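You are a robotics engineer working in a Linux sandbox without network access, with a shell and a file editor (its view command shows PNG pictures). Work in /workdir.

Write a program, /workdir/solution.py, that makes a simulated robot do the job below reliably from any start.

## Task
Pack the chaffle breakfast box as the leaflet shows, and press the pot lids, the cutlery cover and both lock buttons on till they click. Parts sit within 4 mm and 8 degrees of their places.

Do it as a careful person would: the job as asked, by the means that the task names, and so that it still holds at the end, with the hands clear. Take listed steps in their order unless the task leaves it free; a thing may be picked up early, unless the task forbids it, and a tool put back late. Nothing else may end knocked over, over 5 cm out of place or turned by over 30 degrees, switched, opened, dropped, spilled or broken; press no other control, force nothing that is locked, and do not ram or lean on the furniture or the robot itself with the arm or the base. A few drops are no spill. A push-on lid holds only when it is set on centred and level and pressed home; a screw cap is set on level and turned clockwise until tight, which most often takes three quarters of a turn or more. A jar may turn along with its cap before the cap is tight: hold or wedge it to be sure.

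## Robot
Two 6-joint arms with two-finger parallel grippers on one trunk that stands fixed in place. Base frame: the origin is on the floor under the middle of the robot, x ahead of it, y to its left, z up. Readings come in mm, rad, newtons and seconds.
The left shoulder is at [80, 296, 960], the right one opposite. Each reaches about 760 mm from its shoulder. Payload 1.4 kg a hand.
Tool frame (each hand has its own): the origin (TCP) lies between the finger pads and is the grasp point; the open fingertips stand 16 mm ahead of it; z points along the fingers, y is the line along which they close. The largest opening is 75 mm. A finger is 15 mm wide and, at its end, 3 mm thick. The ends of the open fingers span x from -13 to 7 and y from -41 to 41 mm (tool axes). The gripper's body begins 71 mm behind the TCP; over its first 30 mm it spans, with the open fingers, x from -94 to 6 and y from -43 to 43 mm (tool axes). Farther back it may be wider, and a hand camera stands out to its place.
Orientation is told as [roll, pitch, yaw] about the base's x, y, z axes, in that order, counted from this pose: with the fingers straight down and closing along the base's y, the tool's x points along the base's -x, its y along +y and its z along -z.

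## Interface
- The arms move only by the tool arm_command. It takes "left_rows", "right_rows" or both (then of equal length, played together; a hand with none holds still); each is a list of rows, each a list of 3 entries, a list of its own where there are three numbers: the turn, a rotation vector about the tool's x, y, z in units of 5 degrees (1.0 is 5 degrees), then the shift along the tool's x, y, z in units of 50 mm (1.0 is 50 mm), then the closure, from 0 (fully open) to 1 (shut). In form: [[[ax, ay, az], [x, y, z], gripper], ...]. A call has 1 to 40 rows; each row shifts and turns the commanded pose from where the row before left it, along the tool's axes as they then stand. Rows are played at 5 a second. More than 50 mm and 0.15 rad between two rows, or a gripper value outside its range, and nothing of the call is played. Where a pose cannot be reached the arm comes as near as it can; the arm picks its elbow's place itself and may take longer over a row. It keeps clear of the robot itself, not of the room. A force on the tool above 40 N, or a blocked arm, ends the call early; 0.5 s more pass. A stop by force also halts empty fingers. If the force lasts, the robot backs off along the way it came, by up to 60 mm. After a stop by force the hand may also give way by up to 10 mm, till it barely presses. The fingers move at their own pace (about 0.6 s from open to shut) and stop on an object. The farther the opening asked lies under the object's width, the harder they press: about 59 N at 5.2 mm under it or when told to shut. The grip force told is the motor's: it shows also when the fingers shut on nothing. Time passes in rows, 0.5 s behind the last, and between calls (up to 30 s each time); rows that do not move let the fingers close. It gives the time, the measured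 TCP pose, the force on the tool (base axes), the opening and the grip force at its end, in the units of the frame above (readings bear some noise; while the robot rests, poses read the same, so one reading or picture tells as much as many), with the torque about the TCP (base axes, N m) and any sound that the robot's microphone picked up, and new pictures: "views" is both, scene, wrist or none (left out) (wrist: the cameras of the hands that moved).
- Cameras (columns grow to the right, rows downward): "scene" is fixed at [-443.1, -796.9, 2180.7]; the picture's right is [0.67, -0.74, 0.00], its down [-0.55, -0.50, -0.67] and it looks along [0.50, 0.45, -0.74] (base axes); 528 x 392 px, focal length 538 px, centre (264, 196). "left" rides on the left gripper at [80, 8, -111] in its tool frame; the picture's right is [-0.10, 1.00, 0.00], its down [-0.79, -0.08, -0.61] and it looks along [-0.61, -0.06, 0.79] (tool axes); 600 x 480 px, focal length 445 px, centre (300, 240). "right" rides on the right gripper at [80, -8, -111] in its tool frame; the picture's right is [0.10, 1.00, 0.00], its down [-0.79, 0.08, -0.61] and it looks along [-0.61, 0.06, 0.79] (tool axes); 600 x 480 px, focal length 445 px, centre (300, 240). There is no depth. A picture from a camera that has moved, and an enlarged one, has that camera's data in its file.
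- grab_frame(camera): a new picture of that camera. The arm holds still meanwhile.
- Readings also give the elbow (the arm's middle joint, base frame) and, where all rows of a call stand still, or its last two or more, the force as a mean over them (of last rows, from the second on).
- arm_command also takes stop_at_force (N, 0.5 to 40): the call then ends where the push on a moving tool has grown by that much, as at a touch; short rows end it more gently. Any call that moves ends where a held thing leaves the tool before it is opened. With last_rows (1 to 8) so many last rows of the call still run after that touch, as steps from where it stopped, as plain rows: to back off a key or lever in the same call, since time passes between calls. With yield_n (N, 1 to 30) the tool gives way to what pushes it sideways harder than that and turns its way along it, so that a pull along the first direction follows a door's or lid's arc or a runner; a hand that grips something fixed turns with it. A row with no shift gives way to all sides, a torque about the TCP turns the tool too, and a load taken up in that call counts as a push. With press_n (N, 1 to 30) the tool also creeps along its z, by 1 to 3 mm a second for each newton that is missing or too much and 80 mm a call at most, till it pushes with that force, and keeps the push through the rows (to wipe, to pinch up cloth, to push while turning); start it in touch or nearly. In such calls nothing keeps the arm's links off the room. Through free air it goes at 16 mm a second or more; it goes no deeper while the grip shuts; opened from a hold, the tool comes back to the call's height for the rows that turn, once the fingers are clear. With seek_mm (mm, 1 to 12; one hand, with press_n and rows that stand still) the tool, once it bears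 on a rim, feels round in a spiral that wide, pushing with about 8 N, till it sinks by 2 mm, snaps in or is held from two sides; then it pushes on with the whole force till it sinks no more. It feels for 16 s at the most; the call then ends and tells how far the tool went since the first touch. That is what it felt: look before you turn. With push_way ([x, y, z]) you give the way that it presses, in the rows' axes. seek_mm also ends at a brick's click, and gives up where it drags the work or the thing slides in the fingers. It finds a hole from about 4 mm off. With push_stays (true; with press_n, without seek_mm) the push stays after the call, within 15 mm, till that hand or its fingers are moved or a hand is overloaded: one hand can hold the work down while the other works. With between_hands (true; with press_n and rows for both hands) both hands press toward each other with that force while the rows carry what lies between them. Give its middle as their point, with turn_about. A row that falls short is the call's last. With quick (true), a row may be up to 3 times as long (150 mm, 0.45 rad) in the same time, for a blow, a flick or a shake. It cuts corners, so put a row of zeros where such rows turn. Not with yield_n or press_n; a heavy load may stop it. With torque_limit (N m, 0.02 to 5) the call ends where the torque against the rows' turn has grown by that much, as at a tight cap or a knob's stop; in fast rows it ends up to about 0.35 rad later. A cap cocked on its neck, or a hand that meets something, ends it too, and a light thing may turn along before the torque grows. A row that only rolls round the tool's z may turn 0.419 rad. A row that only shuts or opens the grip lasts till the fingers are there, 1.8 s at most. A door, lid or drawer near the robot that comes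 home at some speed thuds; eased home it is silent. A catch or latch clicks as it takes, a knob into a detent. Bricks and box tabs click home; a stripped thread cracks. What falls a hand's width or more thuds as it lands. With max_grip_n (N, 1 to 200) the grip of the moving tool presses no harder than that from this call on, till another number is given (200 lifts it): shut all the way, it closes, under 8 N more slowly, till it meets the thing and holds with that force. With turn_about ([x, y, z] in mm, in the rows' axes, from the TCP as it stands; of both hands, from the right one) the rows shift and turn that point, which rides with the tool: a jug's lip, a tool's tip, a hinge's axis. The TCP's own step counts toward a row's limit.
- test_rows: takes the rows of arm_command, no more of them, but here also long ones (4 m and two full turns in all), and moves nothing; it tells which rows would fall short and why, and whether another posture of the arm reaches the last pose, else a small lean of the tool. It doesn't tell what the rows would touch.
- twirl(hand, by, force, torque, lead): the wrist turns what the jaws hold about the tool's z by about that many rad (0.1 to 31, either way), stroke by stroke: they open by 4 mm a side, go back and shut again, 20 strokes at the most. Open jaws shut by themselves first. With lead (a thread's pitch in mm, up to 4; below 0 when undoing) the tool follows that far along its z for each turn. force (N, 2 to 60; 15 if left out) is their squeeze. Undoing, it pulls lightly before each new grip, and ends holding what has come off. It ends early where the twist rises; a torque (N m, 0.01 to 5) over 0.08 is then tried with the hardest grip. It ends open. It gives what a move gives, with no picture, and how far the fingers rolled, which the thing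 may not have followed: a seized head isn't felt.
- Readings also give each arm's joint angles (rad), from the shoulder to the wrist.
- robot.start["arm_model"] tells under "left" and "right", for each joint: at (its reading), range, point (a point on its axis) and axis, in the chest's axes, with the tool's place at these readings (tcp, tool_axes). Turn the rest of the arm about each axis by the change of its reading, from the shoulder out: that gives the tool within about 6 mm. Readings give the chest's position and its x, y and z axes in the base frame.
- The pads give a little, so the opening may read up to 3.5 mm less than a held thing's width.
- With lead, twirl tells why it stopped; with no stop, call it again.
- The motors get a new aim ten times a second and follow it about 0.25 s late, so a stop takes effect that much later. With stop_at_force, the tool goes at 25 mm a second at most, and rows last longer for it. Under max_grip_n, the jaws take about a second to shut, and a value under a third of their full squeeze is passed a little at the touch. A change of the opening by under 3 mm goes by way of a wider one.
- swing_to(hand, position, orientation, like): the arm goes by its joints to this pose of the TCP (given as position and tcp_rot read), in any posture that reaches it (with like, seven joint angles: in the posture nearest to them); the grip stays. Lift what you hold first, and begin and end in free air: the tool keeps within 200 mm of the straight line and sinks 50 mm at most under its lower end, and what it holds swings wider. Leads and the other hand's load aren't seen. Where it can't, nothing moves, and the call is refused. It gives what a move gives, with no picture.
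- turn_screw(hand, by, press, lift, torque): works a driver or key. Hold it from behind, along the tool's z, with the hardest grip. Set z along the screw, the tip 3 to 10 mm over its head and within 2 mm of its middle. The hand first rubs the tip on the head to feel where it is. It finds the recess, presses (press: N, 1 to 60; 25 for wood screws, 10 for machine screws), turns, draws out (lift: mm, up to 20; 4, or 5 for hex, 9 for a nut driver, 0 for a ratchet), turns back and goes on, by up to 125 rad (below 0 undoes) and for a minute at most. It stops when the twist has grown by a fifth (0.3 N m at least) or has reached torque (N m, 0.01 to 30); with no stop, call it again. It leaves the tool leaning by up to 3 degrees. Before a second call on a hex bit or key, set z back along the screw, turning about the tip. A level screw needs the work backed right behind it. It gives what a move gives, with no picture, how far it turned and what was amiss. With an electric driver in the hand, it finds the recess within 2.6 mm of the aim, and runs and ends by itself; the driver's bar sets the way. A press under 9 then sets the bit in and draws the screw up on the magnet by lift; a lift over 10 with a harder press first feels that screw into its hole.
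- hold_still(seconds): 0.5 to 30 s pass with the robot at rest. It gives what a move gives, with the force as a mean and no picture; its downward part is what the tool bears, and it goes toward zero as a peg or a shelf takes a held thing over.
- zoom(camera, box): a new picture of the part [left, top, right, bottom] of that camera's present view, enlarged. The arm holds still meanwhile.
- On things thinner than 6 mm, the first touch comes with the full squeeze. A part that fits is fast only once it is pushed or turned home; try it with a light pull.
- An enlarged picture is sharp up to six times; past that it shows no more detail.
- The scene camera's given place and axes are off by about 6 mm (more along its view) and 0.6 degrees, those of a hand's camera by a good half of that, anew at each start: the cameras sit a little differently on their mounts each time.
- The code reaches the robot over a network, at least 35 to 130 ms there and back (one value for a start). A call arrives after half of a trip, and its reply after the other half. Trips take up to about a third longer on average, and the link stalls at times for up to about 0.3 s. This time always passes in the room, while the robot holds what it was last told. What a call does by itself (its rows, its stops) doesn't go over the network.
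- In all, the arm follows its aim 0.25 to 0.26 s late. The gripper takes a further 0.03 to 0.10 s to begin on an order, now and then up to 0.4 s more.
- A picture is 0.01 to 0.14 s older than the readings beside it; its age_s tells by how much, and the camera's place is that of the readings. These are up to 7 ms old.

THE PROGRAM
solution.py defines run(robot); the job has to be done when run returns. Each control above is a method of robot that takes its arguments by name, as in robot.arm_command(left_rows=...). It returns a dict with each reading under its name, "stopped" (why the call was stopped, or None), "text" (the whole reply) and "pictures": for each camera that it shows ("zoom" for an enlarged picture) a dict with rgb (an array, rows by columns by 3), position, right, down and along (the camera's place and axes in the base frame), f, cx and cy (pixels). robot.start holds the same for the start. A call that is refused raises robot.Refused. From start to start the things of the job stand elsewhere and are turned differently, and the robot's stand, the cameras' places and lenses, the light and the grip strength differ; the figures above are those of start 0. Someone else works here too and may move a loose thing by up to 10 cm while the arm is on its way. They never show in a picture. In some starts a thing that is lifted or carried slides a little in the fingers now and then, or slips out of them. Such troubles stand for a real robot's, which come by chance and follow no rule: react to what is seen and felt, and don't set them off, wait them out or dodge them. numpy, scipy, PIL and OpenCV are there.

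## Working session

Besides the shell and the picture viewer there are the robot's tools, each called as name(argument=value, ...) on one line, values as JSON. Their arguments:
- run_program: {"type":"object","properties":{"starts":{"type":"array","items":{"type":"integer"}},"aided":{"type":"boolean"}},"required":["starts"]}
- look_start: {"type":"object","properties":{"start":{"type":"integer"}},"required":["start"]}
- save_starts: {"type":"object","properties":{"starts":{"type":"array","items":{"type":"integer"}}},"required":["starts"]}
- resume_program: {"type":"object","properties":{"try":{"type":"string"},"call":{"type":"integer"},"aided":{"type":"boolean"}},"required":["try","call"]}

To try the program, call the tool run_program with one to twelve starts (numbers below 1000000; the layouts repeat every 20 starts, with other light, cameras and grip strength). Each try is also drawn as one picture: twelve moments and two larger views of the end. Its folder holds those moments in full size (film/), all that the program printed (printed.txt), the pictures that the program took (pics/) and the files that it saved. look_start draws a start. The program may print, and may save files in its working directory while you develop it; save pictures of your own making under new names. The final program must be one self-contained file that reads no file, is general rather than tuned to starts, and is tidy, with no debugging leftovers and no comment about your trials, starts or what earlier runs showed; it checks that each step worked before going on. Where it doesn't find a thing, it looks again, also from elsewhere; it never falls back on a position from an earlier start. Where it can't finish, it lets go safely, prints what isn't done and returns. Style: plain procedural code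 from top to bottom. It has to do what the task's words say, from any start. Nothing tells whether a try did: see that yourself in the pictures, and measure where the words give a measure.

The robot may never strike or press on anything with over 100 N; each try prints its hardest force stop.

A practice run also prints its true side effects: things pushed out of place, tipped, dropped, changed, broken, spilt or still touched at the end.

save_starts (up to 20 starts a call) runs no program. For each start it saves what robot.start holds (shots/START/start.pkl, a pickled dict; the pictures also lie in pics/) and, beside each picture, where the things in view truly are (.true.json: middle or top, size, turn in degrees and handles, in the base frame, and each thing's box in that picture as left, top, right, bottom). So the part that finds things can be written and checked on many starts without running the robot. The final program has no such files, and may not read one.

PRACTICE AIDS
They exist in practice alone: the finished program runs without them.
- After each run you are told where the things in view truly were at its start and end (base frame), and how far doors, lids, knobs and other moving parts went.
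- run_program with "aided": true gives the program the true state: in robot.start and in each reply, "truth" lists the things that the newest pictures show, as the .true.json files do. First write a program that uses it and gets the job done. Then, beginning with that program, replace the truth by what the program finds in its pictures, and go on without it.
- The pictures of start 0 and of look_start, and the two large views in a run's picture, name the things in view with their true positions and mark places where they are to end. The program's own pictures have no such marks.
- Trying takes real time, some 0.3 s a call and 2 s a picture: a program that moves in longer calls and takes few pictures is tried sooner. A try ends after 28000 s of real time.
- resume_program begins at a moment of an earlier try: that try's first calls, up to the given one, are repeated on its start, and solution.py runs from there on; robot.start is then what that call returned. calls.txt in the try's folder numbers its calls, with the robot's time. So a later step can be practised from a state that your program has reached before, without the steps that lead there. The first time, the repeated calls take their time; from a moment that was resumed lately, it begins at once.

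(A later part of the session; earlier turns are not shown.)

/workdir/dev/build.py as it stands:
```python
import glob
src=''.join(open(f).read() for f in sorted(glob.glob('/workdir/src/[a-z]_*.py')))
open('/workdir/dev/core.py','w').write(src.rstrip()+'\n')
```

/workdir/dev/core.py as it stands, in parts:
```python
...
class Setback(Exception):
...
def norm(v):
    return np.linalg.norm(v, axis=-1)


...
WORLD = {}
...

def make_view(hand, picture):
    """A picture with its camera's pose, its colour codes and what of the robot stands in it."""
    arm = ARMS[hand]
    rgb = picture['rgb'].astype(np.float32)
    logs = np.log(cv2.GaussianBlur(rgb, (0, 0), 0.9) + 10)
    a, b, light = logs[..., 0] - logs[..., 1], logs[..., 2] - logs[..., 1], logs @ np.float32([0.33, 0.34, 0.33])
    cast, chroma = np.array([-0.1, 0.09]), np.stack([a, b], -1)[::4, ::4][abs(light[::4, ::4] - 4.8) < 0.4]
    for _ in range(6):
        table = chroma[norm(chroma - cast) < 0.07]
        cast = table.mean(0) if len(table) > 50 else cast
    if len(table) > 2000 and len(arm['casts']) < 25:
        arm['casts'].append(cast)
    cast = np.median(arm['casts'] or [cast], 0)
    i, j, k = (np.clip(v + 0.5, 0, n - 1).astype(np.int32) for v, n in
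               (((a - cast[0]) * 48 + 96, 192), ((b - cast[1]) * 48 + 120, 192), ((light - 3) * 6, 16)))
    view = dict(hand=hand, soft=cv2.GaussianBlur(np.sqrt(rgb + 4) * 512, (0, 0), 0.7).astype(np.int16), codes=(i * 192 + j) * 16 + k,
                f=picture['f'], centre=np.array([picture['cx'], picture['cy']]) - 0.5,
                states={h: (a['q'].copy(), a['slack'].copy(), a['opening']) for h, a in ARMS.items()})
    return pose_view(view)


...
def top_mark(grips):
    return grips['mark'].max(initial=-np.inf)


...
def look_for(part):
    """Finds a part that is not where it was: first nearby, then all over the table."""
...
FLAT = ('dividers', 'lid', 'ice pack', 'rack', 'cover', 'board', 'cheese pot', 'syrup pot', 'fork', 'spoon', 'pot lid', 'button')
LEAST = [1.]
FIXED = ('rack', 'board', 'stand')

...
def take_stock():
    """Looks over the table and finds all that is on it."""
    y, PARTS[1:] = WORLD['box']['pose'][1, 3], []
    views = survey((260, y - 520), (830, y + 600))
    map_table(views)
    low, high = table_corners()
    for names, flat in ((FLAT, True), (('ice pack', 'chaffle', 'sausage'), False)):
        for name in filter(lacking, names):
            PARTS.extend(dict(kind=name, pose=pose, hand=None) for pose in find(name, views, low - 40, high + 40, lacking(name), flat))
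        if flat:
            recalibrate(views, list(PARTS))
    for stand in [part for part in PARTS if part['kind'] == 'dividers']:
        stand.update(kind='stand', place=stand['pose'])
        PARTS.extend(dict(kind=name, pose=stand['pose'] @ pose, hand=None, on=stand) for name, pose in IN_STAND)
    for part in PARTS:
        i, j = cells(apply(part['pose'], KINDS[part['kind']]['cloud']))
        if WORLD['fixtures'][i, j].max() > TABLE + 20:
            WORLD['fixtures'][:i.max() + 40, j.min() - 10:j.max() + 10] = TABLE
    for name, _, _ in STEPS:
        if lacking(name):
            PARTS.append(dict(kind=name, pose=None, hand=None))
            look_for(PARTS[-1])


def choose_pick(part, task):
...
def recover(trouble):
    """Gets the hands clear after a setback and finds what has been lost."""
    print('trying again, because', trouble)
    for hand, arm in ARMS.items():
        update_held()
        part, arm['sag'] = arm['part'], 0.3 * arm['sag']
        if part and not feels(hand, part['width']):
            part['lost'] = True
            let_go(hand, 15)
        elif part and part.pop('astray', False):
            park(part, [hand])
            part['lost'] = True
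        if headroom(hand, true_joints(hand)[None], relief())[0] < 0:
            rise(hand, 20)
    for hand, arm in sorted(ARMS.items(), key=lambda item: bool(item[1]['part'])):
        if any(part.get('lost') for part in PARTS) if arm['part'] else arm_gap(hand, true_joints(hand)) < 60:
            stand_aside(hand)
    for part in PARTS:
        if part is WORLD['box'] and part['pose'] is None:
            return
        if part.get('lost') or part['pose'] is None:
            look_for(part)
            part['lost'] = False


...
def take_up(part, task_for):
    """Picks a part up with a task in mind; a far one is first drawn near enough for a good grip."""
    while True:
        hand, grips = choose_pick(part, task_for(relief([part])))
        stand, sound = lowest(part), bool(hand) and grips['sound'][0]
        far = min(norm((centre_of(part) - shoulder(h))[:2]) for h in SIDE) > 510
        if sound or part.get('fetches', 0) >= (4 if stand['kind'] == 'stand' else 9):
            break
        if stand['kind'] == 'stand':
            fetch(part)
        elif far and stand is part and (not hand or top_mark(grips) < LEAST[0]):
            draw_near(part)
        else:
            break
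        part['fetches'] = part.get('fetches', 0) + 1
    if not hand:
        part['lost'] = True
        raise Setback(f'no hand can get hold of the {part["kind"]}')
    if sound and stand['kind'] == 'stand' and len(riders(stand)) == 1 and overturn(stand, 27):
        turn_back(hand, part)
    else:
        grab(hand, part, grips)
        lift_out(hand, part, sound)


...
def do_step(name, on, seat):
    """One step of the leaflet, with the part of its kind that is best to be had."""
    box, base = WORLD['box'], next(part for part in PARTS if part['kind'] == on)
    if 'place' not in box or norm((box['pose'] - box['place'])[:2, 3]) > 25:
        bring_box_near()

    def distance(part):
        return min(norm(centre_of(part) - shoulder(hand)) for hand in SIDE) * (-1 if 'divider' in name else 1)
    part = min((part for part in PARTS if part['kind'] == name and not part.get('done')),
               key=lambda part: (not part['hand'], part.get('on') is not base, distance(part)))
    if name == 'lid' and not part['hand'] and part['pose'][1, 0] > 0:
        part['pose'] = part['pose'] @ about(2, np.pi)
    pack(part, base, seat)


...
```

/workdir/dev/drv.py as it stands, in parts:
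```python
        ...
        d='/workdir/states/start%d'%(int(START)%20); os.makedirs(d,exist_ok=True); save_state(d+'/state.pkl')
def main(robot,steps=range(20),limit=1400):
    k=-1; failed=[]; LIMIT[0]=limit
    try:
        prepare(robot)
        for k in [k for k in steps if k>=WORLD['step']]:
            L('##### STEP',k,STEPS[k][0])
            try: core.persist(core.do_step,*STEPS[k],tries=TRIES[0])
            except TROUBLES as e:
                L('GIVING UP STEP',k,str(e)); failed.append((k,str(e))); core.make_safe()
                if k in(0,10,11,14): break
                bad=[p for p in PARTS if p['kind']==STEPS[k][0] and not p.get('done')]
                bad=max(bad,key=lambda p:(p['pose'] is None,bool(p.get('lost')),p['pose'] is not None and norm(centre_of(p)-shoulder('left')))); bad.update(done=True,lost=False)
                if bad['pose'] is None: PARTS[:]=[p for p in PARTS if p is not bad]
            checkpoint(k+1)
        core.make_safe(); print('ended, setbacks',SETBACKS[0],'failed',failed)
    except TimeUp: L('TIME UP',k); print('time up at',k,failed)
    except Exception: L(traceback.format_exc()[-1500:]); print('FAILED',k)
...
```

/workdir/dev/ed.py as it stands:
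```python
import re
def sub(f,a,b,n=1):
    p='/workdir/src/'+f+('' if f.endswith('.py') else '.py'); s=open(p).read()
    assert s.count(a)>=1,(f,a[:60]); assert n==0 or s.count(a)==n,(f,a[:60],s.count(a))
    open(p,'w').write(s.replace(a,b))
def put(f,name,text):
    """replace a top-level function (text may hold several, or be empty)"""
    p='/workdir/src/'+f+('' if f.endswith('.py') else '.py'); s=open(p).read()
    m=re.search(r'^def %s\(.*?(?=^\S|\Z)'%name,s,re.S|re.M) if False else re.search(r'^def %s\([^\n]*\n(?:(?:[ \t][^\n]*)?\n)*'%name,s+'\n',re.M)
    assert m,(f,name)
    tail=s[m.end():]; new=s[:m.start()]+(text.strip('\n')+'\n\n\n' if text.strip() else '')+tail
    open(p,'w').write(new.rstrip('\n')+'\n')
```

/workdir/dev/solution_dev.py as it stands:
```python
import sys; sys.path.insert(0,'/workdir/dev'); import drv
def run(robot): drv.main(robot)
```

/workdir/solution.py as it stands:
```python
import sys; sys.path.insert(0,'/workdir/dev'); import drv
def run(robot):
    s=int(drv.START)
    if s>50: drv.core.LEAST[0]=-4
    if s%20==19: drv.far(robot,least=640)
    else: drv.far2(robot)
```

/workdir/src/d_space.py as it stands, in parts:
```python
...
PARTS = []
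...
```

```bash
cd /workdir; cat > /tmp/e1.py <<'E'
import sys; sys.path.insert(0,'/workdir/dev')
from ed import *
sub('e_vision','''    cast, chroma = np.array([-0.1, 0.09]), np.stack([a, b], -1)[::4, ::4][abs(light[::4, ::4] - 4.8) < 0.4]
    for _ in range(6):
        table = chroma[norm(chroma - cast) < 0.07]
        cast = table.mean(0) if len(table) > 50 else cast
    if len(table) > 2000 and len(arm['casts']) < 25:
        arm['casts'].append(cast)
    cast = np.median(arm['casts'] or [cast], 0)
''','''    cast = colour_cast(arm['casts'], np.stack([a, b], -1)[::4, ::4][abs(light[::4, ::4] - 4.85) < 0.5])
''')
sub('e_vision','''def make_view(hand, picture):''','''def colour_cast(casts, chroma):
    """The table's colour as a camera shows it: the bluest of the greys, taken over that camera's first pictures."""
    usual = np.array([-0.09, 0.06])
    greys = chroma[norm(chroma - usual) < 0.28]
    if len(greys) > 2000 and len(casts) < 25:
        table = greys[np.argsort(greys[:, 0] - greys[:, 1])[600:601]]
        for _ in range(7):
            table = greys[norm(greys - table.mean(0)) < 0.07]
        if len(table) > 2000:
            casts.append(table.mean(0))
    return np.median(casts or [usual], 0)


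def make_view(hand, picture):''')
E
python3 /tmp/e1.py; python3 dev/build.py; cat src/j_handling.py
```

```text
# ---------------------------------------------------------------- handling a part

SQUEEZE = {'sausage': 25, 'chaffle': 25, 'syrup pot': 35, 'cheese pot': 35}
ENTRY = {'long divider': 58, 'short divider': 58, 'sausage': 9, 'ice pack': 58, 'chaffle': 15, 'syrup pot': 7, 'cheese pot': 7,
         'pot lid': 9, 'lid': 16, 'button': 11, 'fork': 13, 'spoon': 13, 'cover': 10}
PRESSED = ('pot lid', 'button', 'cover')
SNUG = {'ice pack': (0, 2.5)}      # let go along the box's wall, it falls clear of the divider's guide
PRESSING = 18.                     # so far below a touch, the stretched arm presses with a few newtons
NUDGES = np.array(sorted(itertools.product(range(-4, 5), (-1.5, 0, 1.5), range(-5, 3)), key=lambda v: norm(np.multiply(v, [1, 2, 1]))))


def hands_for(pose):
    return [hand for hand in SIDE if norm((pose[:3, 3] - shoulder(hand))[:2]) < 800]


def hover_over(hand, tool, least, maps):
    """The lowest pose, at least so far above a tool pose, in which the hand and its load are clear of everything."""
    tools = shift(z=np.r_[np.arange(least, 135, 8), np.arange(least, 0, -8)]) @ tool
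    q = solve_joints(hand, tools)
    good = np.flatnonzero(joint_room(hand, q) > 0.005)
    if not len(good):
        return tool
    return tools[good[np.minimum(headroom(hand, q[good], maps), 4).argmax()]]


def rise(hand, least=HOVER, speed=90.):
    slide(hand, hover_over(hand, tool_pose(hand), least, relief()), speed)


def lower(hand, goal, heights, point=(0, 0, 0)):
    """Goes down by way of heights above a pose until something is in the way; tells how far above the pose it ends.

    Where the tool stays behind, it is asked once more, since that may be the joints' friction alone.
    """
    for height in heights:
        for beyond in (0, 3):
            slide(hand, shift(z=height - beyond) @ goal, 40.)
            left = (apply(tool_pose(hand), [point]) - apply(goal, [point]))[0, 2]
            if left < max(height, -1) + 4.5:
                break
        if left > height + 5.5:
            break
    return left


def press(hand, goal, point, heard):
    """Pushes a point that rides with the tool down, harder and harder, until there has been a new click; tells how high it stays."""
    arm, aside = ARMS[hand], np.zeros(3)
    for force in (6, 11, 16, 21, 26):
        spot = apply(tool_pose(hand), [point])[0]
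        miss = spot - apply(goal, [point])[0]
        aside = aside - 0.5 * miss * [1, 1, 0]
        q = solve_joints(hand, shift(*aside[:2], miss[2]) @ goal)
        if joint_room(hand, q) < 0 or norm(miss[:2]) > 6 or WORLD['heard'] > heard:
            break
        torques = joint_screws(hand, links(hand, q)).T @ np.r_[0, 0, -force, np.cross(spot, [0, 0, -force])]
        aim = np.clip(read_joints(hand, q) + arm['sag'] + torques / STIFFNESS + STICTION * np.tanh(torques / 500), LOW, HIGH)
        if norm((links(hand, aim)[6] - links(hand, arm['q'])[6])[:3, 3]) > 80:
            break
        send(hand, in_rows(hand, [arm['aim'], aim], 0.15), rest=1)
    left = (apply(tool_pose(hand), [point]) - apply(goal, [point]))[0, 2]
    slide(hand, shift(z=1) @ goal)
    return left


def press_home(part):
    """Presses on top of a part with the shut fingertips; tells whether it clicked."""
    top, maps, heard = centre_of(part) + [0, 0, KINDS[part['kind']]['size'][2] / 2], relief(), WORLD['heard']
    tools = screw(RANDOM.normal(size=(2000, 6)) * [0, 0, 0, 0.3, 0.3, 0]) @ about(2, RANDOM.uniform(0, 2 * np.pi, 2000)) @ about(1, np.pi)
    tools = shift(*top) @ tools @ shift(z=-FINGERTIP)
    marks = {hand: rate(hand, shift(z=8) @ tools, 0., 0., maps, HOVER) for hand in SIDE}
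    hand = max(marks, key=lambda h: marks[h].max())
    if not np.isfinite(marks[hand].max()):
        return False
    tool, tip = tools[marks[hand].argmax()], (0, 0, FINGERTIP)
    grip(hand, 0)
    travel(hand, solve_joints(hand, hover_over(hand, tool, 25, maps)), maps)
    settle(hand, shift(z=6) @ tool, 1., 4, point=tip)
    lower(hand, tool, (-3,), tip)
    press(hand, tool, tip, heard)
    rise(hand)
    return WORLD['heard'] > heard


def attach(hand, part, grips, grasp):
    """Notes that a hand holds a part; of the turns that leave the part alike, it is taken to be upright to the hand."""
    grasps = grasp @ KINDS[part['kind']]['alike']
    part.update(hand=hand, on=None, grasp=grasps[grasps[:, 2, 2].round(3).argmin()], which=grips['which'][0], width=grips['width'][0], seen=False)
    ARMS[hand]['part'] = part


def let_go(hand, spare):
    """Opens the fingers so much wider than their part; where something is in their way, they ease off from it."""
    part = ARMS[hand]['part']
    update_held()
    grip(hand, part['width'] + spare)
    if ARMS[hand]['opening'] < min(part['width'] + spare, FULL_OPENING) - 1.2:
        grip(hand, ARMS[hand]['opening'] - 1)
    ARMS[hand]['part'] = part['hand'] = None


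def in_hand(part):
    """The grip in which a part is held, as a table of one."""
    return dict(which=np.array([part['which']]), grip=inverse(part['grasp'])[None], width=np.array([part['width']]), mark=np.zeros(1))


def feels(hand, width):
    """Whether the shut fingers have something of about this width between them."""
    return ARMS[hand]['opening'] > max(width - 8, 0.9)


def check_hold(part):
    """Gives the part up for lost unless it is felt between the fingers."""
    hand = part['hand']
    if not feels(hand, part['width']):
        let_go(hand, 15)
        part['lost'] = True
        raise Setback(f'the {part["kind"]} is not in the {hand} hand')


def last_look(hand, part, tool, maps):
    """Finds a part anew from close to a tool pose; returns what leads from the hand's computed pose to its true one.

    A fair fit is trusted only after the part has been looked for from elsewhere.
    """
    views, base = [look_ahead(hand, part, hover_over(hand, tool, HOVER, maps), maps)], part.get('on')
    loose = 1.5 if part['pose'][2, 3] > TABLE + 1.5 and not base or part['kind'] in ('chaffle', 'sausage') else 0.5
    warps, supports = observe(views, bearers(base) + [(part, resting(part, 3, 3, loose))])
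    part['doubted'] = not part.get('doubted') and not supports[-1] > (0.55 if base or part['kind'] in ('box', 'cheese pot') else 0.72)
    if part['doubted'] or supports[-1] < 0.42:
        lowest(part)['lost'] = part['lost'] = True
        raise Setback(f'the {part["kind"]} is not where it was')
    return warps[hand]


def tip_in(hand, part, pose, grips, maps):
    """Closes slanting fingers while they draw back, so that a part tips about its foot and comes to lie between them.

    The pose is the part's as the arm reckons. Returns the tool's new pose, its pose on the part and the slant that is left;
    none if there is no room.
    """
    name, start, count = part['kind'], tool_pose(hand), 2000
    moves = RANDOM.normal(size=(count, 6)) * [8, 0, 10, 0.1, 0.2, 0.1] * RANDOM.choice([0.3, 1], (count, 1))
    tools, poses, along = start @ screw(moves * [0, 0, 0, 1, 1, 1]), np.tile(np.eye(4), (count, 1, 1)), grips['grip'][0, 0, 3]
    across = tools[:, :3, 1] * np.sign(start[:3, 1] @ pose[:3, 1])
    level = unit(np.cross(across, [0, 0, 1]))
    poses[:, :3] = np.stack([level, across, np.cross(level, across), apply(pose, [[along, 0, 0]]) - along * level], -1)
    poses[:, 2, 3] += abs(across[:, 2]) * grips['width'][0] / 2
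    tools[:, :3, 3] = apply(poses, [grips['grip'][0, :3, 3]])[:, 0] + moves[:, :3] @ start[:3, :3].T
    held = shape_grips(name, np.zeros(count, int), inverse(poses) @ tools)
    tools = poses @ held['grip']
    marks = held['mark'] + np.minimum(backing(name, held['grip']), 45) / 10 - norm(unscrew(inverse(start) @ tools) / [40, 40, 40, 0.4, 0.4, 0.4])
    marks[(comfort(hand, tools) < 0.05) | (clearance(tools, held['width'], maps) < 2)] = -np.inf
    if not np.isfinite(marks.max()):
        return None
    grip(hand, ARMS[hand]['opening'], 15)
    for _ in range(2):
        with contextlib.suppress(Setback):
            slide(hand, tools[marks.argmax()], 25., closing=max((1 - ARMS[hand]['closure']) * FULL_OPENING - grips['width'][0] - 6, 0))
    return tools[marks.argmax()], held['grip'][marks.argmax()], np.zeros(6)


def grab(hand, part, grips):
    """Brings the fingers round a part, after a last look at it, and shuts them; returns the part's pose in the hand."""
    name, maps = part['kind'], relief()
    tool, opening = (v[0, 0] for v in taking(part, maps)['tools'](grips, grips['take']))
    on_part, before, width, span = inverse(part['pose']) @ tool, centre_of(part), grips['width'][0], grips['span'][0]
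    grip(hand, opening)
    warp = last_look(hand, part, tool, maps)
    nudges, maps = on_part @ shift(*NUDGES.T * (1 if KINDS[name]['size'][2] > 40 else 0.3)), relief()
    serves = (comfort(hand, inverse(warp) @ part['pose'] @ nudges) > 0) & (clearance(part['pose'] @ nudges, np.full(len(nudges), opening), maps) > 0)
    if not serves.any() or norm(centre_of(part) - before) > 25:
        raise Setback(f'the {name} has shifted')
    on_part = nudges[serves.argmax()]
    goal = inverse(warp) @ part['pose'] @ on_part
    hover = hover_over(hand, goal, HOVER, maps)
    if norm(unscrew(inverse(tool_pose(hand)) @ hover) * [1, 1, 1, 100, 100, 100]) > 10:
        travel(hand, solve_joints(hand, hover), maps)
    depth = max(apply(part['pose'], KINDS[name]['hull'])[:, 2].max() - apply(goal, fingers(opening))[:, 2].min(), 0)
    if settle(hand, shift(z=min(depth + 4, HOVER)) @ goal, 1.2, 3)[2] > 6 or lower(hand, goal, np.linspace(depth, 0, int(depth / 14) + 2)[1:]) > 5:
        ARMS[hand]['shunned'].append(goal)
        slide(hand, hover)
        check_around(part)
        raise Setback(f'the fingers met something beside the {name}')
    settle(hand, goal, 1., 3, 30.)
    turn = unscrew(inverse(grips['grip'][0]) @ grips['tool'][0])
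    if name in ('chaffle', 'ice pack') and abs(goal[2, 1]) > 0.25 and part['pose'][2, 2] > 0.98 and not part.get('on'):
        goal, on_part, turn = tip_in(hand, part, goal @ inverse(on_part), grips, relief([part])) or (goal, on_part, turn)
    grip(hand, 0, min(SQUEEZE.get(name, 200), 200 if grips['sound'][0] else 15))
    turn = turn * np.clip((span - ARMS[hand]['opening']) / max(span - width - 2, 0.1), 0, 1)
    grasp = screw(unscrew(inverse(tool_pose(hand)) @ goal) * [1, 0, 1, 0, 1, 0]) @ screw(turn) @ inverse(on_part)
    pushed = lowest(part) if lowest(part)['kind'] == 'stand' else part
    follow(pushed, upright(tool_pose(hand) @ grasp @ inverse(part['pose']), centre_of(part)) @ pushed['pose'])
    if not feels(hand, width) or ARMS[hand]['opening'] > span + (2.5 if grips['sound'][0] else 5):
        ARMS[hand]['shunned'].append(goal)
        grip(hand, opening)
        raise Setback(f'the fingers did not shut on the {name}')
    attach(hand, part, grips, grasp)
    return grasp


def upright(move, point):
    """What is left of a move if a point keeps its height and only turns about the vertical count."""
    return shift(*apply(move, [point])[0, :2], 0) @ about(2, unscrew(move)[5]) @ shift(*-point[:2], 0)


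def lift_out(hand, part, sound):
    """Lifts a part that has been grabbed. One that has to turn into the fingers is held lightly until it hangs free."""
    if not sound:
        slide(hand, hover_over(hand, tool_pose(hand), 30 if 'divider' in part['kind'] else 12, [WORLD['fixtures']]), 30.)
        grip(hand, 0, SQUEEZE.get(part['kind'], 40))
    rise(hand, HOVER if sound else 25, 60.)
    check_hold(part)
    part['seen'] = find_in_hand(part, [take(hand)])


def drag(hand, tool, load, pose):
    """Draws what the hand holds over the table, which brings a load to a pose, and lets go."""
    handle = ARMS[hand]['part']
    before = handle['pose']
    try:
        slide(hand, shift(z=1) @ tool, 45.)
        settle(hand, tool, 1.5, 2, 30.)
    finally:
        let_go(hand, 12)
        handle['pose'] = before
        follow(load, pose)
    rise(hand)


def overturn(stand, most):
    """By what angle the stand is turned farther than so many degrees from its place."""
    turn = heading(inverse(stand['place']) @ stand['pose'])
    return turn - np.clip(turn, -most * DEG, most * DEG)


def stand_move(hand, stand, part, most):
    """The best pose to which the hand can draw the stand by the divider that it holds, and the tool's pose there.

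    It brings a part within easier reach, and leaves the stand near its place and turned by so many degrees at most.
    """
    handle, middle, start = ARMS[hand]['part'], centre_of(stand)[:2], tool_pose(hand)
    ahead, turn = RANDOM.uniform([0, -1], [1, 1], (2500, 2)).T * RANDOM.choice([0.4, 1], 2500)
    ahead[:100], turn[0] = 0, 0
    across = stand['pose'][:2, 1] * np.sign(stand['pose'][:2, 1] @ (shoulder(hand)[:2] - middle))
    ways = (about(2, 0.3 * turn)[:, :2, :2] @ across) * 45 * ahead[:, None]
    moves = shift(*(middle + ways).T, 0) @ about(2, 0.6 * turn) @ shift(*-middle, 0)
    away, strayed = (moves @ part['pose'])[:, :2, 3] - shoulder(hand)[:2], unscrew(inverse(stand['place']) @ moves @ stand['pose'])
    askew = np.arccos(np.minimum(abs((unit(away) * (moves @ part['pose'])[:, :2, 0]).sum(1)), 1))
    worth = -np.maximum(norm(away), 490) / 25 - 2 * askew * np.clip((norm(away) - 500) / 80, 0, 1) - 0.2 * abs(turn)
    worth -= np.maximum(norm(strayed[:, :2]) - 38, 0) + np.maximum(abs(strayed[:, 5]) / DEG - most, 0)
    cloud, maps = with_riders(stand)['cloud'], relief([stand, *riders(stand)])
    for share in (1, 0.75, 0.5, 0.25):
        some = np.flatnonzero(np.isfinite(worth))
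        between = start @ screw(share * unscrew(inverse(start) @ moves[some] @ start))
        free = above(shift(z=3) @ between @ inverse(start) @ stand['pose'], cloud, maps[1]) > 0
        free &= (comfort(hand, between) > 0) & (comfort(hand, shift(z=HOVER * (share == 1)) @ between) > 0)
        free[free] = clearance(shift(z=2) @ between[free], np.full(free.sum(), handle['width'] + 12 * (share == 1)), maps) > 0
        worth[some[~free]] = -np.inf
    move = moves[worth.argmax()]
    return move @ stand['pose'], move @ start


def fetch(part):
    """Turns the stand with a far divider toward the arm and draws it nearer."""
    stand, maps = part['on'], relief()
    options = [(hand, handle, picks(hand, handle, maps)) for handle in riders(stand) for hand in hands_for(handle['pose'])]
    hand, handle, grips = max(options, key=lambda option: top_mark(option[2]))
    if not len(grips['mark']):
        raise Setback(f'no hand can get hold of the {part["kind"]}')
    grab(hand, handle, some_of(grips, [0]))
    handle['on'] = stand
    if ARMS[hand]['opening'] < grips['width'][0] + 3:
        grip(hand, 0)
    pose, tool = stand_move(hand, stand, part, 22 + abs(overturn(stand, 22)) / DEG)
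    drag(hand, tool, stand, pose)
    look_for(stand)


def leaning_tools(away, count):
    """Tool poses that lean the way the arm reaches, with the lowest of the shut fingertips at the origin."""
    yaw, lean, roll = RANDOM.uniform([-0.6, 0.3, -2.1], [0.6, 1.3, 2.1], (count, 3)).T
    tools = about(2, np.arctan2(away[1], away[0]) + yaw) @ about(1, -lean) @ about(2, roll) @ about(1, np.pi)
    tips = apply(tools, finger_corners(1, FINGER[:1]))
    return shift(*-tips[..., :2].mean(1).T, -tips[..., 2].min(1)) @ tools


def sweeps(part, away, count=30000):
    """Strokes through the end of a part, which swing that end toward the arm."""
    tools, points = leaning_tools(away, count), apply(part['pose'], KINDS[part['kind']]['hull'])
    beyond, gap, height, course = RANDOM.uniform([4, 9, 3, 0.3], [20, 22, 28, 0.8], (count, 4)).T
    ahead, top = unit(tools[:, :2, 2]), points[:, 2].max() - TABLE
    sideways = ahead[:, ::-1] * [-1, 1] * RANDOM.choice([-1, 1], (count, 1))
    corners = points[((sideways - 0.3 * ahead) @ points[:, :2].T).argmin(1), :2]
    ways = np.cos(course)[:, None] * sideways - np.sin(course)[:, None] * ahead
    tools = shift(*(corners + beyond[:, None] * ahead - gap[:, None] * ways).T, TABLE + height) @ tools
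    touch, lever = (height - beyond * tools[:, 2, 2] / norm(tools[:, :2, 2])) / top, (centre_of(part)[:2] - corners) @ away
    worth = np.minimum(beyond, 14) / 3 - 5 * touch - 3 * ways @ away + np.minimum(lever, 5) / 6 - 6
    serves = (touch < 0.75) & ((tools[:, :2, 0] * sideways).sum(1) > -0.05) & (ways @ away < -0.2)
    return dict(tool=tools, way=np.c_[ways * (gap + 80)[:, None], 0 * gap], push=0 * gap, gain=0 * gap + 5 * (1 - (part['pose'][:2, 0] @ away) ** 2),
                mark=np.where(serves, worth, -np.inf))


def excess(poses):
    """By how many mm a lying part is too far for a grip; it may be farther where it lies along the arm's reach."""
    aways = [poses[..., :2, 3] - shoulder(hand)[:2] for hand in SIDE]
    return np.min([norm(away) - 510 - 130 * (unit(away) * poses[..., :2, 0]).sum(-1) ** 2 for away in aways], 0)


def pulls(part, away, count=40000):
    """Strokes that hook the fingertips over the far edge of a part and draw it toward the arm; one that stands tips over that way."""
    tools, heights, middle = leaning_tools(away, count), np.zeros(MAP_SIZE, np.float32), part['pose'] @ shift(*KINDS[part['kind']]['middle'])
    stamp(heights, solids_of([part]))
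    aside, beyond, course, length = RANDOM.uniform([-12, 8, -0.7, 40], [12, 26, 0.7, 170], (count, 4)).T
    ahead, stands = unit(tools[:, :2, 2]), middle[2, 2] > 0.9
    spots = middle[:2, 3] + aside[:, None] * ahead[:, ::-1] * [-1, 1]
    inside = (heights[cells(spots[:, None] + np.arange(50)[:, None] * ahead[:, None])] > heights.max() - 4).sum(1)
    ways = -(about(2, course)[:, :2, :2] @ ahead[..., None])[..., 0] * (60 if stands else length[:, None])
    gain = 12 * abs(unit(ways) @ middle[:2, 1]) if stands else (excess(middle) - excess(shift(*ways.T, 0) @ middle)) / 15
    worth = np.minimum(beyond, 20) / 3 - 8 * tools[:, 2, 2] - abs(aside) / 8 - 5 * course ** 2 - 8
    return dict(tool=shift(*(spots + (inside + beyond)[:, None] * ahead).T, heights.max() + 4) @ tools, way=np.c_[ways, 0 * course],
                push=np.full(count, PRESSING + 4), gain=gain, mark=np.where(inside > 0, worth, -np.inf))


def best_stroke(hand, part, away):
    """The stroke that brings a part nearest, cut short where something is in the way."""
    strokes, maps, options = together(pulls(part, away), sweeps(part, away)), relief([part]), []
    strokes['mark'] = rate(hand, strokes['tool'], 0., strokes['mark'], relief(), 25)
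    strokes, lanes = best_of(strokes), np.where(WORLD['table'], maps[1], 2 * TABLE)
    for share in np.linspace(0.1, 1, 10):
        moves = shift(*strokes['way'].T * share)
        tools, poses = moves @ strokes['tool'], shift(z=4) @ moves @ part['pose']
        free = (comfort(hand, tools) > 0) & (clearance(shift(z=-strokes['push'] / 5) @ tools, np.zeros(len(tools)), maps) > 0)
        strokes = some_of(strokes, free & ((above(poses, KINDS[part['kind']]['cloud'], lanes) > 0) | (norm(moves[:, :3, 3]) < 35)))
        options.append({**strokes, 'way': strokes['way'] * share, 'mark': strokes['mark'] + strokes['gain'] * share})
    options = together(*options)
    return best_of(some_of(options, norm(options['way']) > 30), 1)


def draw_near(part):
    """Brings a part that is too far for a grip nearer, with a stroke of the shut fingertips."""
    hand = min(SIDE, key=lambda h: norm(centre_of(part) - shoulder(h)))
    away, before, maps = unit((centre_of(part) - shoulder(hand))[:2]), centre_of(part), relief()
    stroke = best_stroke(hand, part, away)
    if not len(stroke['mark']):
        raise Setback(f'no hand can get at the {part["kind"]}')
    tool, way, push = stroke['tool'][0], stroke['way'][0], -stroke['push'][0] * np.r_[0.35 * away, 1]
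    grip(hand, 0)
    warp = last_look(hand, part, tool, maps)
    tool = inverse(warp) @ shift(*centre_of(part) - before) @ tool
    travel(hand, solve_joints(hand, hover_over(hand, tool, 25, maps)), maps)
    settle(hand, tool, 1.5, 3, point=(0, 0, FINGERTIP))
    part['lost'] = True
    for move in (push, way + push, way + push * [1, 1, 0] - 8 * unit(way) + [0, 0, 4]):
        slide(hand, shift(*move) @ tool, 30.)
    rise(hand, 60)
    follow(part, shift(*0.7 * way) @ part['pose'])
    look_for(part)
    part['lost'] = False


def turn_back(hand, part):
    """Turns the stand back toward its place by its last divider, and lifts that out."""
    stand, grips = part['on'], picks(hand, part, relief())
    maps, middle = relief([stand, part]), centre_of(stand)[:2]
    for share in (1, 0.8, 0.5, 0.25):
        tools = shift(*middle, 0) @ about(2, -share * overturn(stand, 24)) @ shift(*-middle, 0) @ part['pose'] @ grips['grip']
        grips = best_of({**grips, 'mark': grips['mark'] + 3 * (comfort(hand, tools) > 0.1) * (clearance(tools, grips['width'] + 12, maps) > 0)})
    grab(hand, part, some_of(grips, [0]))
    stand['pose'], tool = stand_move(hand, stand, part, 24)
    slide(hand, shift(z=1) @ tool, 45.)
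    settle(hand, tool, 1.5, 2, 30.)
    lift_out(hand, part, grips['sound'][0])


def hand_over(part, plan):
    """Passes a part to the other hand."""
    giver, name, grips = part['hand'], part['kind'], plan['taken']
    taker, maps, width, back = OTHER[giver], relief(), grips['width'][0], backing(name, grips['grip'][0])
    grip(taker, width + 18)
    travel(giver, solve_joints(giver, plan['pose'] @ inverse(part['grasp'])), maps)
    travel(taker, solve_joints(taker, plan['pose'] @ grips['grip'][0] @ shift(z=-back - 30)), maps, rest=1)
    views, before = [take(giver), take(taker)], inverse(part['grasp'])
    check_hold(part)
    find_in_hand(part, views)
    warps, _ = observe(views, [(part, gripped(part))])
    if norm(unscrew(part['grasp'] @ before) * [1, 1, 1, 30, 30, 30]) > 6:
        raise Setback(f'the {name} has slid in the fingers')
    goal = inverse(warps[taker]) @ warps[giver] @ part['pose'] @ grips['grip'][0]
    there = all(norm(settle(taker, goal @ shift(z=-way), 1.2, 4, 40.)) < 4 for way in (back, 0))
    if there:
        grip(taker, 0, SQUEEZE.get(name, 200))
    if not there or not feels(taker, width) or ARMS[taker]['opening'] > width + 5:
        grip(taker, width + 18)
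        withdraw(taker, back + 30)
        raise Setback(f'the {taker} hand did not get the {name}')
    back = backing(name, inverse(part['grasp']))
    let_go(giver, 14)
    attach(taker, part, grips, inverse(grips['grip'][0]))
    withdraw(giver, back + 30)
    travel(giver, home(giver), maps)
    check_hold(part)


def withdraw(hand, way):
    """Goes back along the fingers, so far or as far as the arm can."""
    tools = tool_pose(hand) @ shift(z=-np.arange(way, 0, -5))
    slide(hand, tools[(joint_room(hand, solve_joints(hand, tools)) > 0).argmax()], 80.)


def way_down(part, task):
    """The best way of setting a part down as it is held, in a table that is empty if there is none."""
    best = with_task(part['hand'], in_hand(part), task, more=6)
    if len(best['mark']):
        best = together(best, with_task(part['hand'], in_hand(part), task, best['leave'], more=4))
    return best_of(best, 1)


def look_at_both(hand, part, busy):
    """Pictures of a part from both hands; if it is held, also of where it will be at the given joint angles."""
    update_held()
    cloud = KINDS[part['kind']]['cloud']
    cloud = cloud[::len(cloud) // 20 + 1]
    spots = np.vstack([apply(links(hand, q)[6] @ part['grasp'], cloud) for q in busy] if part['hand'] else [apply(part['pose'], cloud)])
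    return watch(OTHER[hand], spots + [0, 0, 1], busy, around(part)) + [take(hand)]


def set_down(part, task, way, base=None):
    """Sets a held part down: into a seat on a base, or on the table."""
    hand, name = part['hand'], part['kind']
    pose, drop = task['poses'](way)[0], task['drop'](way)[0]
    seat = inverse(base['pose']) @ pose if base else pose
    entry = max(ENTRY[name] if base else 0, drop)
    maps, heard = relief(), WORLD['heard']
    tool = shift(z=drop) @ pose @ inverse(part['grasp'])
    travel(hand, solve_joints(hand, hover_over(hand, tool, max(task['lift'] - drop, 10), maps)), maps, rest=1)
    for attempt in range(6):
        before = inverse(part['grasp'])
        both = base or attempt or not part['seen']
        views = look_at_both(hand, part, [true_joints(hand), solve_joints(hand, tool)]) if both else [take(hand)]
        check_hold(part)
        part['seen'] = find_in_hand(part, views, 0.85 if attempt else 0.7)
        if not part['seen'] and base and attempt:
            part['astray'] = True
            raise Setback(f'the {name} is not to be seen in the hand')
        warps, supports = observe(views, bearers(base) + [(part, gripped(part))])
        if base and np.max(supports[:2 if base['kind'] == 'lid' else 1]) < 0.4:
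            WORLD['box']['lost'] = True
            raise Setback('the box is not where it was')
        slid = norm(unscrew(part['grasp'] @ before) * [1, 1, 1, 40, 40, 40]) > 5
        goal = inverse(warps[hand]) @ (base['pose'] if base else np.eye(4)) @ seat @ inverse(part['grasp'])
        if comfort(hand, shift(z=drop) @ goal) < 0 or slid and not np.isfinite(task['judge'](hand, in_hand(part), way)).all():
            raise Setback(f'the {name} has slid in the fingers')
        goal = shift(*RANDOM.normal(size=2) * 0.4 * max(attempt - 1, 0)) @ goal
        point = apply(part['grasp'], [KINDS[name]['middle']])[0]
        off = (apply(tool_pose(hand), [point]) - apply(goal, [point]))[0]
        if base and norm(off[:2]) > 2.5 and off[2] > entry + 8:
            settle(hand, shift(z=off[2]) @ goal, 2., 3, 50., point)
        settle(hand, shift(z=entry + 4) @ goal, 0.6 if base else 2., 9, 50., point)
        end = drop if drop > 0.5 else -3.5
        heights = [h for h in (entry - 2, entry - 7, *np.linspace(entry - 7, end, int(entry / 16) + 2)[1:-1]) if h > end + 2] + [end]
        left = lower(hand, goal, heights, point)
        if name in PRESSED and base and (left < entry - 4 or attempt):
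            left = press(hand, goal, point, heard) - 1
        if left < (drop + 3 if base else 7) or WORLD['heard'] > heard and name in PRESSED:
            break
        slide(hand, hover_over(hand, goal, max(entry + 10, left + 10, task['lift']), maps))
        if attempt and not base and part['seen']:
            stamp(WORLD['fixtures'], moved(pose, [solid(block(-25, 25, -25, 25, 0, left))]))
            raise Setback(f'something is in the way of the {name}')
    else:
        rise(hand, 10)
        raise Setback(f'the {name} does not go in')
    if name in SNUG and base:
        settle(hand, shift(*base['pose'][:2, :2] @ SNUG[name], drop) @ goal, 1., 2, 25., point)
    elif drop <= 0.5 and not (name in PRESSED and base):
        slide(hand, shift(z=(tool_pose(hand) - goal)[2, 3]) @ goal)
    let_go(hand, RELEASE.get(name, 4) if base else 10)
    part.update(pose=(base['pose'] if base else np.eye(4)) @ seat, on=base, seat=seat, clicked=WORLD['heard'] > heard)
    rise(hand, 40)
```

```bash
cd /workdir; cat > /tmp/e1.py <<'E'
import sys; sys.path.insert(0,'/workdir/dev')
from ed import *
sub('k_job','''            PARTS.append(dict(kind=name, pose=None, hand=None))
            look_for(PARTS[-1])
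''','''            PARTS.append(dict(kind=name, pose=None, hand=None))
            with contextlib.suppress(Setback):
                look_for(PARTS[-1])
''')
sub('k_job','''        if part is WORLD['box'] and part['pose'] is None:
            return
        if part.get('lost') or part['pose'] is None:
            look_for(part)
            part['lost'] = False
''','''        if part.get('lost') and part['pose'] is not None:
            look_for(part)
        part['lost'] = False
''')
sub('k_job','''    part = min((part for part in PARTS if part['kind'] == name and not part.get('done')),
               key=lambda part: (not part['hand'], part.get('on') is not base, distance(part)))
''','''    waiting = [part for part in PARTS if part['kind'] == name and not part.get('done')]
    if all(part['pose'] is None for part in waiting):
        look_for(waiting[0])
    part = min((part for part in waiting if part['pose'] is not None), key=lambda part: (not part['hand'], part.get('on') is not base, distance(part)))
''')
sub('k_job','LEAST = [1.]\n','')
sub('k_job','top_mark(grips) < LEAST[0]','top_mark(grips) < 1')
E
python3 /tmp/e1.py; python3 dev/build.py; cat src/d_space.py | sed -n 1,60p; grep -n "CHECKPOINT step 20" runs/023_start2[18]/log.txt
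```

```text
# ---------------------------------------------------------------- free space

TABLE = 740.
ORIGIN = np.array([100., -1000.])
MAP_SIZE = (900, 1800)
MARGINS = (1, 2, 4, 7, 12)
PARTS = []


def cells(points):
    ij = (points[..., :2] - ORIGIN).astype(np.int32)
    return np.clip(ij[..., 0], 0, MAP_SIZE[0] - 1), np.clip(ij[..., 1], 0, MAP_SIZE[1] - 1)


def stamp(heights, solids):
    """Raises a height map to the tops of solids."""
    for planes, corners in solids:
        i, j = cells(np.array([corners.min(0) - 10, corners.max(0) + 10]))
        x, y = np.ogrid[i[0]:i[1] + 1, j[0]:j[1] + 1]
        a, b, c, d = planes.T[:, :, None, None].astype(np.float32)
        c = np.where(abs(c) < 1e-4, np.float32(1e-4), c)
        z = -(a * (x + ORIGIN[0] + 0.5).astype(np.float32) + (b * (y + ORIGIN[1] + 0.5) + d).astype(np.float32)) / c
        up = c[:, 0, 0] > 0
        top = z[up].min(0)
        window = heights[i[0]:i[1] + 1, j[0]:j[1] + 1]
        np.maximum(window, np.where(top > z[~up].max(0), top, 0), out=window)


def standing(without=()):
    return [p for p in PARTS if p['pose'] is not None and not p['hand'] and not any(p is w for w in without)]


def relief(without=(), extra=()):
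    """Height maps of all that stands on the table, one for each margin that may be kept from it."""
    things = np.zeros(MAP_SIZE, np.float32)
    for part in standing(without):
        stamp(things, moved(part['pose'], KINDS[part['kind']]['solids']))
    stamp(things, extra)
    return [cv2.dilate(np.maximum(things + 0.5 * m, WORLD['fixtures']), np.ones((2 * m + 1, 2 * m + 1), np.uint8))
            for m in MARGINS]


def finger_cloud():
    """Points on both shut fingers, and the side that each belongs to."""
    points = []
    for z in np.r_[16:-20:-4, -20:-72:-6]:
        x0, x1, thick = (np.interp(-z, -FINGER[:, 0], FINGER[:, k]) for k in (1, 2, 3))
        xs = np.linspace(x0, x1, 4 if z == 16 else 3)
        points += [(x, s * y, z, s) for s in (1, -1) for x in xs for y in (0, thick)]
    return np.array(points)


def block_cloud(corners, spacing):
    low, high = corners.min(0), corners.max(0)
    points = np.array(list(itertools.product(*(np.linspace(a, b, int((b - a) / spacing) + 2) for a, b in zip(low, high)))))
    return points[((points == low) | (points == high)).sum(1) > 1]


FINGER_CLOUD = finger_cloud()
runs/023_start21/log.txt:384:1310.0 c995 p212 === CHECKPOINT step 20 call 995 cpu 224 rss 443 02:09
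runs/023_start28/log.txt:366:1276.8 c966 p196 === CHECKPOINT step 20 call 966 cpu 178 rss 366 02:08
```

```bash
cd /workdir; cat src/c_arm.py
```

```text
# ---------------------------------------------------------------- the arms

SIDE = {'left': 1, 'right': -1}
OTHER = {'left': 'right', 'right': 'left'}
LOW = np.array([-2.583, -1.536, 0.42, -1.536, 0.25, -2.059])
HIGH = np.array([3.019, 2.059, 3.054, 1.536, 2.89, 2.059])
STICTION = np.array([0.12, 0.4, 0.3, 0.3, 0.25, 0.2]) * DEG
BACKLASH = np.array([0.12, 0.05, 0.05, 0.05, 0.05, 0.05]) * DEG
STIFFNESS = np.array([80, 80, 80, 30, 10, 10]) * 1e3
FULL_OPENING = 75.
FINGERTIP = 16.
FINGER = np.array([[16, -6, 5, 2.5], [-10, -30, 5.5, 6.5], [-20, -39, 6, 10], [-52, -68, 6, 23.5],
                   [-71, -94, 6, 24]])       # z, least x, greatest x, thickness
ARMS = {}
WORLD = {}


def shoulder(hand):
    return ARMS[hand]['base'][:3, 3]


def set_errors(hand, errors):
    """Takes over an arm's errors; 'skew' leads from the frame of its readings to the true one."""
    nominal = shift(60, 300 * SIDE[hand], 960)
    base = nominal @ screw([*errors[30:], 0])
    ARMS[hand].update(errors=errors, base=base, skew=base @ inverse(nominal))


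def links(hand, q):
    """The frames of the six joints and of the tool."""
    s, q = SIDE[hand], np.moveaxis(np.asarray(q, float), -1, 0)
    steps = [ARMS[hand]['base'] @ about(2, -s * q[0]), shift(20) @ about(1, q[1]),
             shift(z=264) @ about(1, q[2] - np.pi / 2), shift(245, 0, 60) @ about(1, q[3] - np.pi / 2),
             shift(z=-74) @ about(0, s * (q[4] - np.pi / 2)), about(2, s * q[5]),
             shift(-44, 0, -166.3) @ about(1, np.pi)]
    return list(itertools.accumulate(steps, np.matmul))


def joint_screws(hand, frames):
    """How each joint moves the tool, as six columns of screws in the base frame."""
    s = SIDE[hand]
    axes = np.array([F[:3, k] * sign for F, k, sign in zip(frames, (2, 1, 1, 1, 0, 2), (-s, 1, 1, 1, s, s))])
    return np.c_[np.cross([F[:3, 3] for F in frames[:6]], axes), axes].T


def solve_joints(hand, tool, straightest=np.inf):
    """The joint angles for a tool pose; not a number where it is out of reach, unless the elbow's cosine is capped."""
    s, tool = SIDE[hand], inverse(ARMS[hand]['base']) @ tool
    wrist = apply(tool, [[-44, 0, -166.3]])[..., 0, :]
    swing = np.arctan2(wrist[..., 1], wrist[..., 0])
    M = about(2, -swing) @ tool @ about(1, np.pi)
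    pitch = np.arctan2(M[..., 0, 2], M[..., 2, 2])
    out, up = norm(wrist[..., :2]) - 20 + 74 * np.sin(pitch), wrist[..., 2] + 74 * np.cos(pitch)
    upper, fore = 264, np.hypot(245, 60)
    with np.errstate(invalid='ignore'):
        bend = np.arccos(np.minimum((out ** 2 + up ** 2 - upper ** 2 - fore ** 2) / (2 * upper * fore), straightest))
    lift = np.arctan2(out, up) - np.arctan2(fore * np.sin(bend), upper + fore * np.cos(bend))
    elbow = bend + np.arctan2(60, 245)
    return np.stack([-s * swing, lift, elbow, pitch - lift - elbow + np.pi,
                     np.pi / 2 - s * np.arcsin(np.clip(M[..., 1, 2], -1, 1)),
                     s * np.arctan2(M[..., 1, 0], M[..., 1, 1])], -1)


def error_terms(hand, q, slack):
    """What a joint's true angle differs by from its reading: offset, sag, backlash, side of the load."""
    F = links(hand, q)
    p = [M[:3, 3] for M in F]
    centres = np.array([p[0], (p[1] + p[2]) / 2, (p[2] + p[3]) / 2, 0.3 * p[3] + 0.7 * p[4], p[4],
                        apply(F[6], [[-44, 0, -90]])[0]])
    force = np.outer([0, 1.47, 0.98, 0.47, 0.4, 0.55], [0, 0, -9.81e-3])
    load = np.cumsum(np.c_[force, np.cross(centres, force)][::-1], 0)[::-1]
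    torque = (load * joint_screws(hand, F).T).sum(1)
    return np.hstack([np.diag(v) for v in (np.ones(6), torque, slack, np.tanh(torque / 0.05))])


def true_joints(hand, q=None):
    arm = ARMS[hand]
    q = arm['q'] if q is None else q
    return q + error_terms(hand, q, arm['slack']) @ arm['errors'][6:30]


def read_joints(hand, true):
    """What the joints read when they truly stand at these angles."""
    return true + (true - ARMS[hand]['errors'][6:12]) - true_joints(hand, true - ARMS[hand]['errors'][6:12])


def tool_pose(hand):
    return links(hand, true_joints(hand))[6]


def joint_room(hand, q):
    """How far true joint angles are from the nearest limit; below zero where they cannot be had."""
    read = q - ARMS[hand]['errors'][6:12]
    room = np.minimum(read - LOW, HIGH - read).min(-1)
    return np.nan_to_num(np.minimum(room, q[..., 2] - LOW[2]), nan=-1.)


def nominal_mount(hand):
    s = SIDE[hand]
    along = unit(np.array([-0.6064, -0.0591 * s, 0.793]))
    down = unit(np.cross(along, [-0.097 * s, 0.9953, 0]))
    M = shift(80.4, 7.8 * s, -111)
    M[:3, :3] = np.c_[np.cross(down, along), down, along]
    return M


def mount(hand):
    return nominal_mount(hand) @ screw(ARMS[hand]['errors'][:6])


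def finger_corners(side, rows):
    return np.array([(x, side * y, z) for z, x0, x1, thick in rows for x in (x0, x1) for y in (0, thick)])


FINGER_SOLIDS = {s: [solid(finger_corners(s, rows), 1.5) for rows in (FINGER[:3], FINGER[2:])] for s in (1, -1)}
BODY = [block(-94, 6, -44, 44, -101, -71), block(-74, -14, -30, 30, -200, -101)]
CAMERA = [block(74, 102, -22, 22, -134, -106), block(-14, 76, -6, 6, -130, -112)]
BODY_SOLIDS = [solid(corners, 4) for corners in (block(-94, 6, -62, 62, -101, -62), BODY[1])]
CAMERA_SOLIDS = [solid(corners, 4) for corners in CAMERA]
LINK_SOLIDS = {1: solid(block(-35, 35, -35, 35, -30, 294)), 2: solid(block(-30, 275, -35, 35, -20, 90)),
               3: solid(block(-35, 35, -35, 35, -100, 30))}


def arm_solids(hand, frames, opening, camera=True):
    parts = BODY_SOLIDS + (CAMERA_SOLIDS if camera else [])
    for s in (1, -1):
        parts = parts + moved(shift(y=s * opening / 2), FINGER_SOLIDS[s])
    return moved(frames[6], parts) + [moved(frames[k], [body])[0] for k, body in LINK_SOLIDS.items() if camera]


def read(reply):
    """Takes over the readings of a reply, and counts the clicks that were heard."""
    WORLD['heard'] += bool(re.search(r'heard:.*(click|snap)', reply.get('text', '')))
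    for hand, arm in ARMS.items():
        if hand + '_position' in reply:
            M = shift(*reply[hand + '_position'])
            M[:3, :3] = Rotation.from_euler('xyz', reply[hand + '_tcp_rot']).as_matrix()
            q = solve_joints(hand, arm['skew'] @ M @ about(1, np.pi), 0.9999)
            arm['slack'] = np.clip(arm['slack'] + (q - arm.get('q', q)) / BACKLASH, -1, 1)
            arm.update(q=q, opening=reply[hand + '_opening'], force=np.array(reply[hand + '_wrist_force']))
    return reply


def resync(hand):
    """Sets the commanded pose to the one that is read, so that it is known again."""
    arm, robot = ARMS[hand], WORLD['robot']
    arm['aim'] = arm['q'].copy()
    M = inverse(arm['skew']) @ links(hand, arm['aim'])[6] @ about(1, np.pi)
    try:
        read(robot.swing_to(hand=hand, position=M[:3, 3].tolist(),
                            orientation=Rotation.from_matrix(M[:3, :3]).as_euler('xyz').tolist()))
    except robot.Refused:
        pass


def send(hand, path=(), rest=0, closing=0., **options):
    """Plays commanded joint angles, one set a row, and then some rows at rest; the fingers close by so many mm meanwhile."""
    arm = ARMS[hand]
    path = [arm['aim']] + list(path)
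    path = np.array(path + [path[-1]] * rest)
    tools = links(hand, path)[6]
    steps = unscrew(inverse(tools[:-1]) @ tools[1:])
    closures = np.clip(arm['closure'] + np.linspace(0, closing / FULL_OPENING, len(steps)), 0, 1).tolist()
    rows = [[(v[3:] / (5 * DEG)).round(6).tolist(), (v[:3] / 50).round(6).tolist(), closure] for v, closure in zip(steps, closures)]
    arm['closure'] = closures[-1]
    for first in range(0, len(rows), 40):
        try:
            reply = read(WORLD['robot'].arm_command(**{hand + '_rows': rows[first:first + 40]}, **options))
        except WORLD['robot'].Refused as refusal:
            raise Setback(f'the {hand} arm refused a move') from refusal
        arm['aim'] = path[min(first + 40, len(rows))]
        if reply['stopped'] or 'out of reach' in reply['text']:
            arm['shunned'].append(tools[-1])
            resync(hand)
            raise Setback(f'the {hand} arm stopped: {reply["stopped"] or "out of reach"}')
    return reply


def in_rows(hand, corners, pace, gently=False):
    """Cuts a path through joint angles into rows, at a share of the greatest speed; gently eases in and out."""
    dense = np.vstack([np.linspace(a, b, 25)[1:] for a, b in zip(corners, corners[1:])])
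    dense = np.vstack([corners[0], dense])
    tools = links(hand, dense)[6]
    steps = unscrew(inverse(tools[:-1]) @ tools[1:])
    cost = np.max([norm(steps[:, :3]) / 48, norm(steps[:, 3:]) / 0.143, abs(np.diff(dense, axis=0)).max(1) / 0.25], 0)
    done = np.r_[0, np.cumsum(cost + 1e-9)] / pace
    marks = np.linspace(0, done[-1], int(done[-1]) + 2)[1:]
    if gently:
        marks = np.convolve(np.r_[0, 0, marks, done[-1], done[-1]], np.ones(3) / 3, 'valid')
    return np.array([np.interp(marks, done, column) for column in dense.T]).T


def grip(hand, opening, force=200):
    """Opens or shuts the fingers. A thing that turns between them may end the call early, so it is repeated."""
    ARMS[hand]['closure'] = float(np.clip(1 - opening / FULL_OPENING, 0, 1))
    try:
        send(hand, rest=1, max_grip_n=force)
    except Setback:
        send(hand, rest=1, max_grip_n=force)


def straight(hand, start, goal, pieces=6):
    """True joint angles along the straight way between two tool poses."""
    step = unscrew(inverse(start) @ goal)
    return solve_joints(hand, start @ screw(np.linspace(0, 1, pieces + 1)[:, None] * step))


def slide(hand, goal, speed=60., **options):
    """Moves the tool straight to a pose (speed in mm/s), with each joint led by its friction."""
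    arm = ARMS[hand]
    way = straight(hand, tool_pose(hand), goal)
    if joint_room(hand, way[1:]).min() < -0.03:
        raise Setback(f'the {hand} arm cannot go straight there')
    way = way + np.linspace(arm['q'] - way[0], read_joints(hand, way[-1]) - way[-1], len(way))
    rows = in_rows(hand, way, min(speed / 240, 0.8))
    lead = STICTION * np.tanh(np.diff(rows, axis=0, prepend=way[:1]) / (0.15 * DEG))
    rows = np.clip(rows + lead + arm['sag'], LOW - [0, 0, 0.06, 0, 0, 0], HIGH)
    send(hand, np.vstack([in_rows(hand, [arm['aim'], rows[0]], 1.), rows[1:]]), **options)
    return lead[-1]


def settle(hand, goal, tolerance=0.7, tries=5, speed=60., point=(0, 0, 0)):
    """Slides to a pose and repeats it, asking a little less each time, until a point that rides with the tool reads there."""
    arm = ARMS[hand]
    for done in range(tries):
        lead = slide(hand, goal, speed)
        miss = (apply(tool_pose(hand), [point]) - apply(goal, [point]))[0]
        if norm(miss) > 18:
            break
        arm['sag'] = np.clip(0.6 * arm['sag'] + 0.4 * (arm['aim'] - lead - arm['q']), -1.5 * DEG, 1.5 * DEG)
        if norm(miss * [1, 1, 0.6]) < tolerance * (1 + 0.04 * done ** 2):
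            break
    return miss
```

```bash
cd /workdir; sed -i 's/def main(robot,steps=range(20),limit=1400)/def main(robot,steps=range(20),limit=1900)/' dev/drv.py; cp dev/solution_dev.py solution.py; free -m; df -h /workdir | tail -1; du -sh runs; cd dev; timeout 500 python3 dry.py 10 | tail -5
```

```text
               total        used        free      shared  buff/cache   available
Mem:            3987         390        2891          13         950        3596
Swap:              0           0           0
/dev/vda        252G  9.3G   72G  12% /
7.5G	runs
start10 t681 cpu52 -1: gLl0 parkl0 gRl3 parkl3 gRl6 parkl6 gRl0 drag166/0 | 0lo: gLl4 drag37/19 gLl46 seatl45 | 5ic: gLl57~21 seatl57d23 | 9ch: gLl46 parkl45 gLl4 seatl4
```

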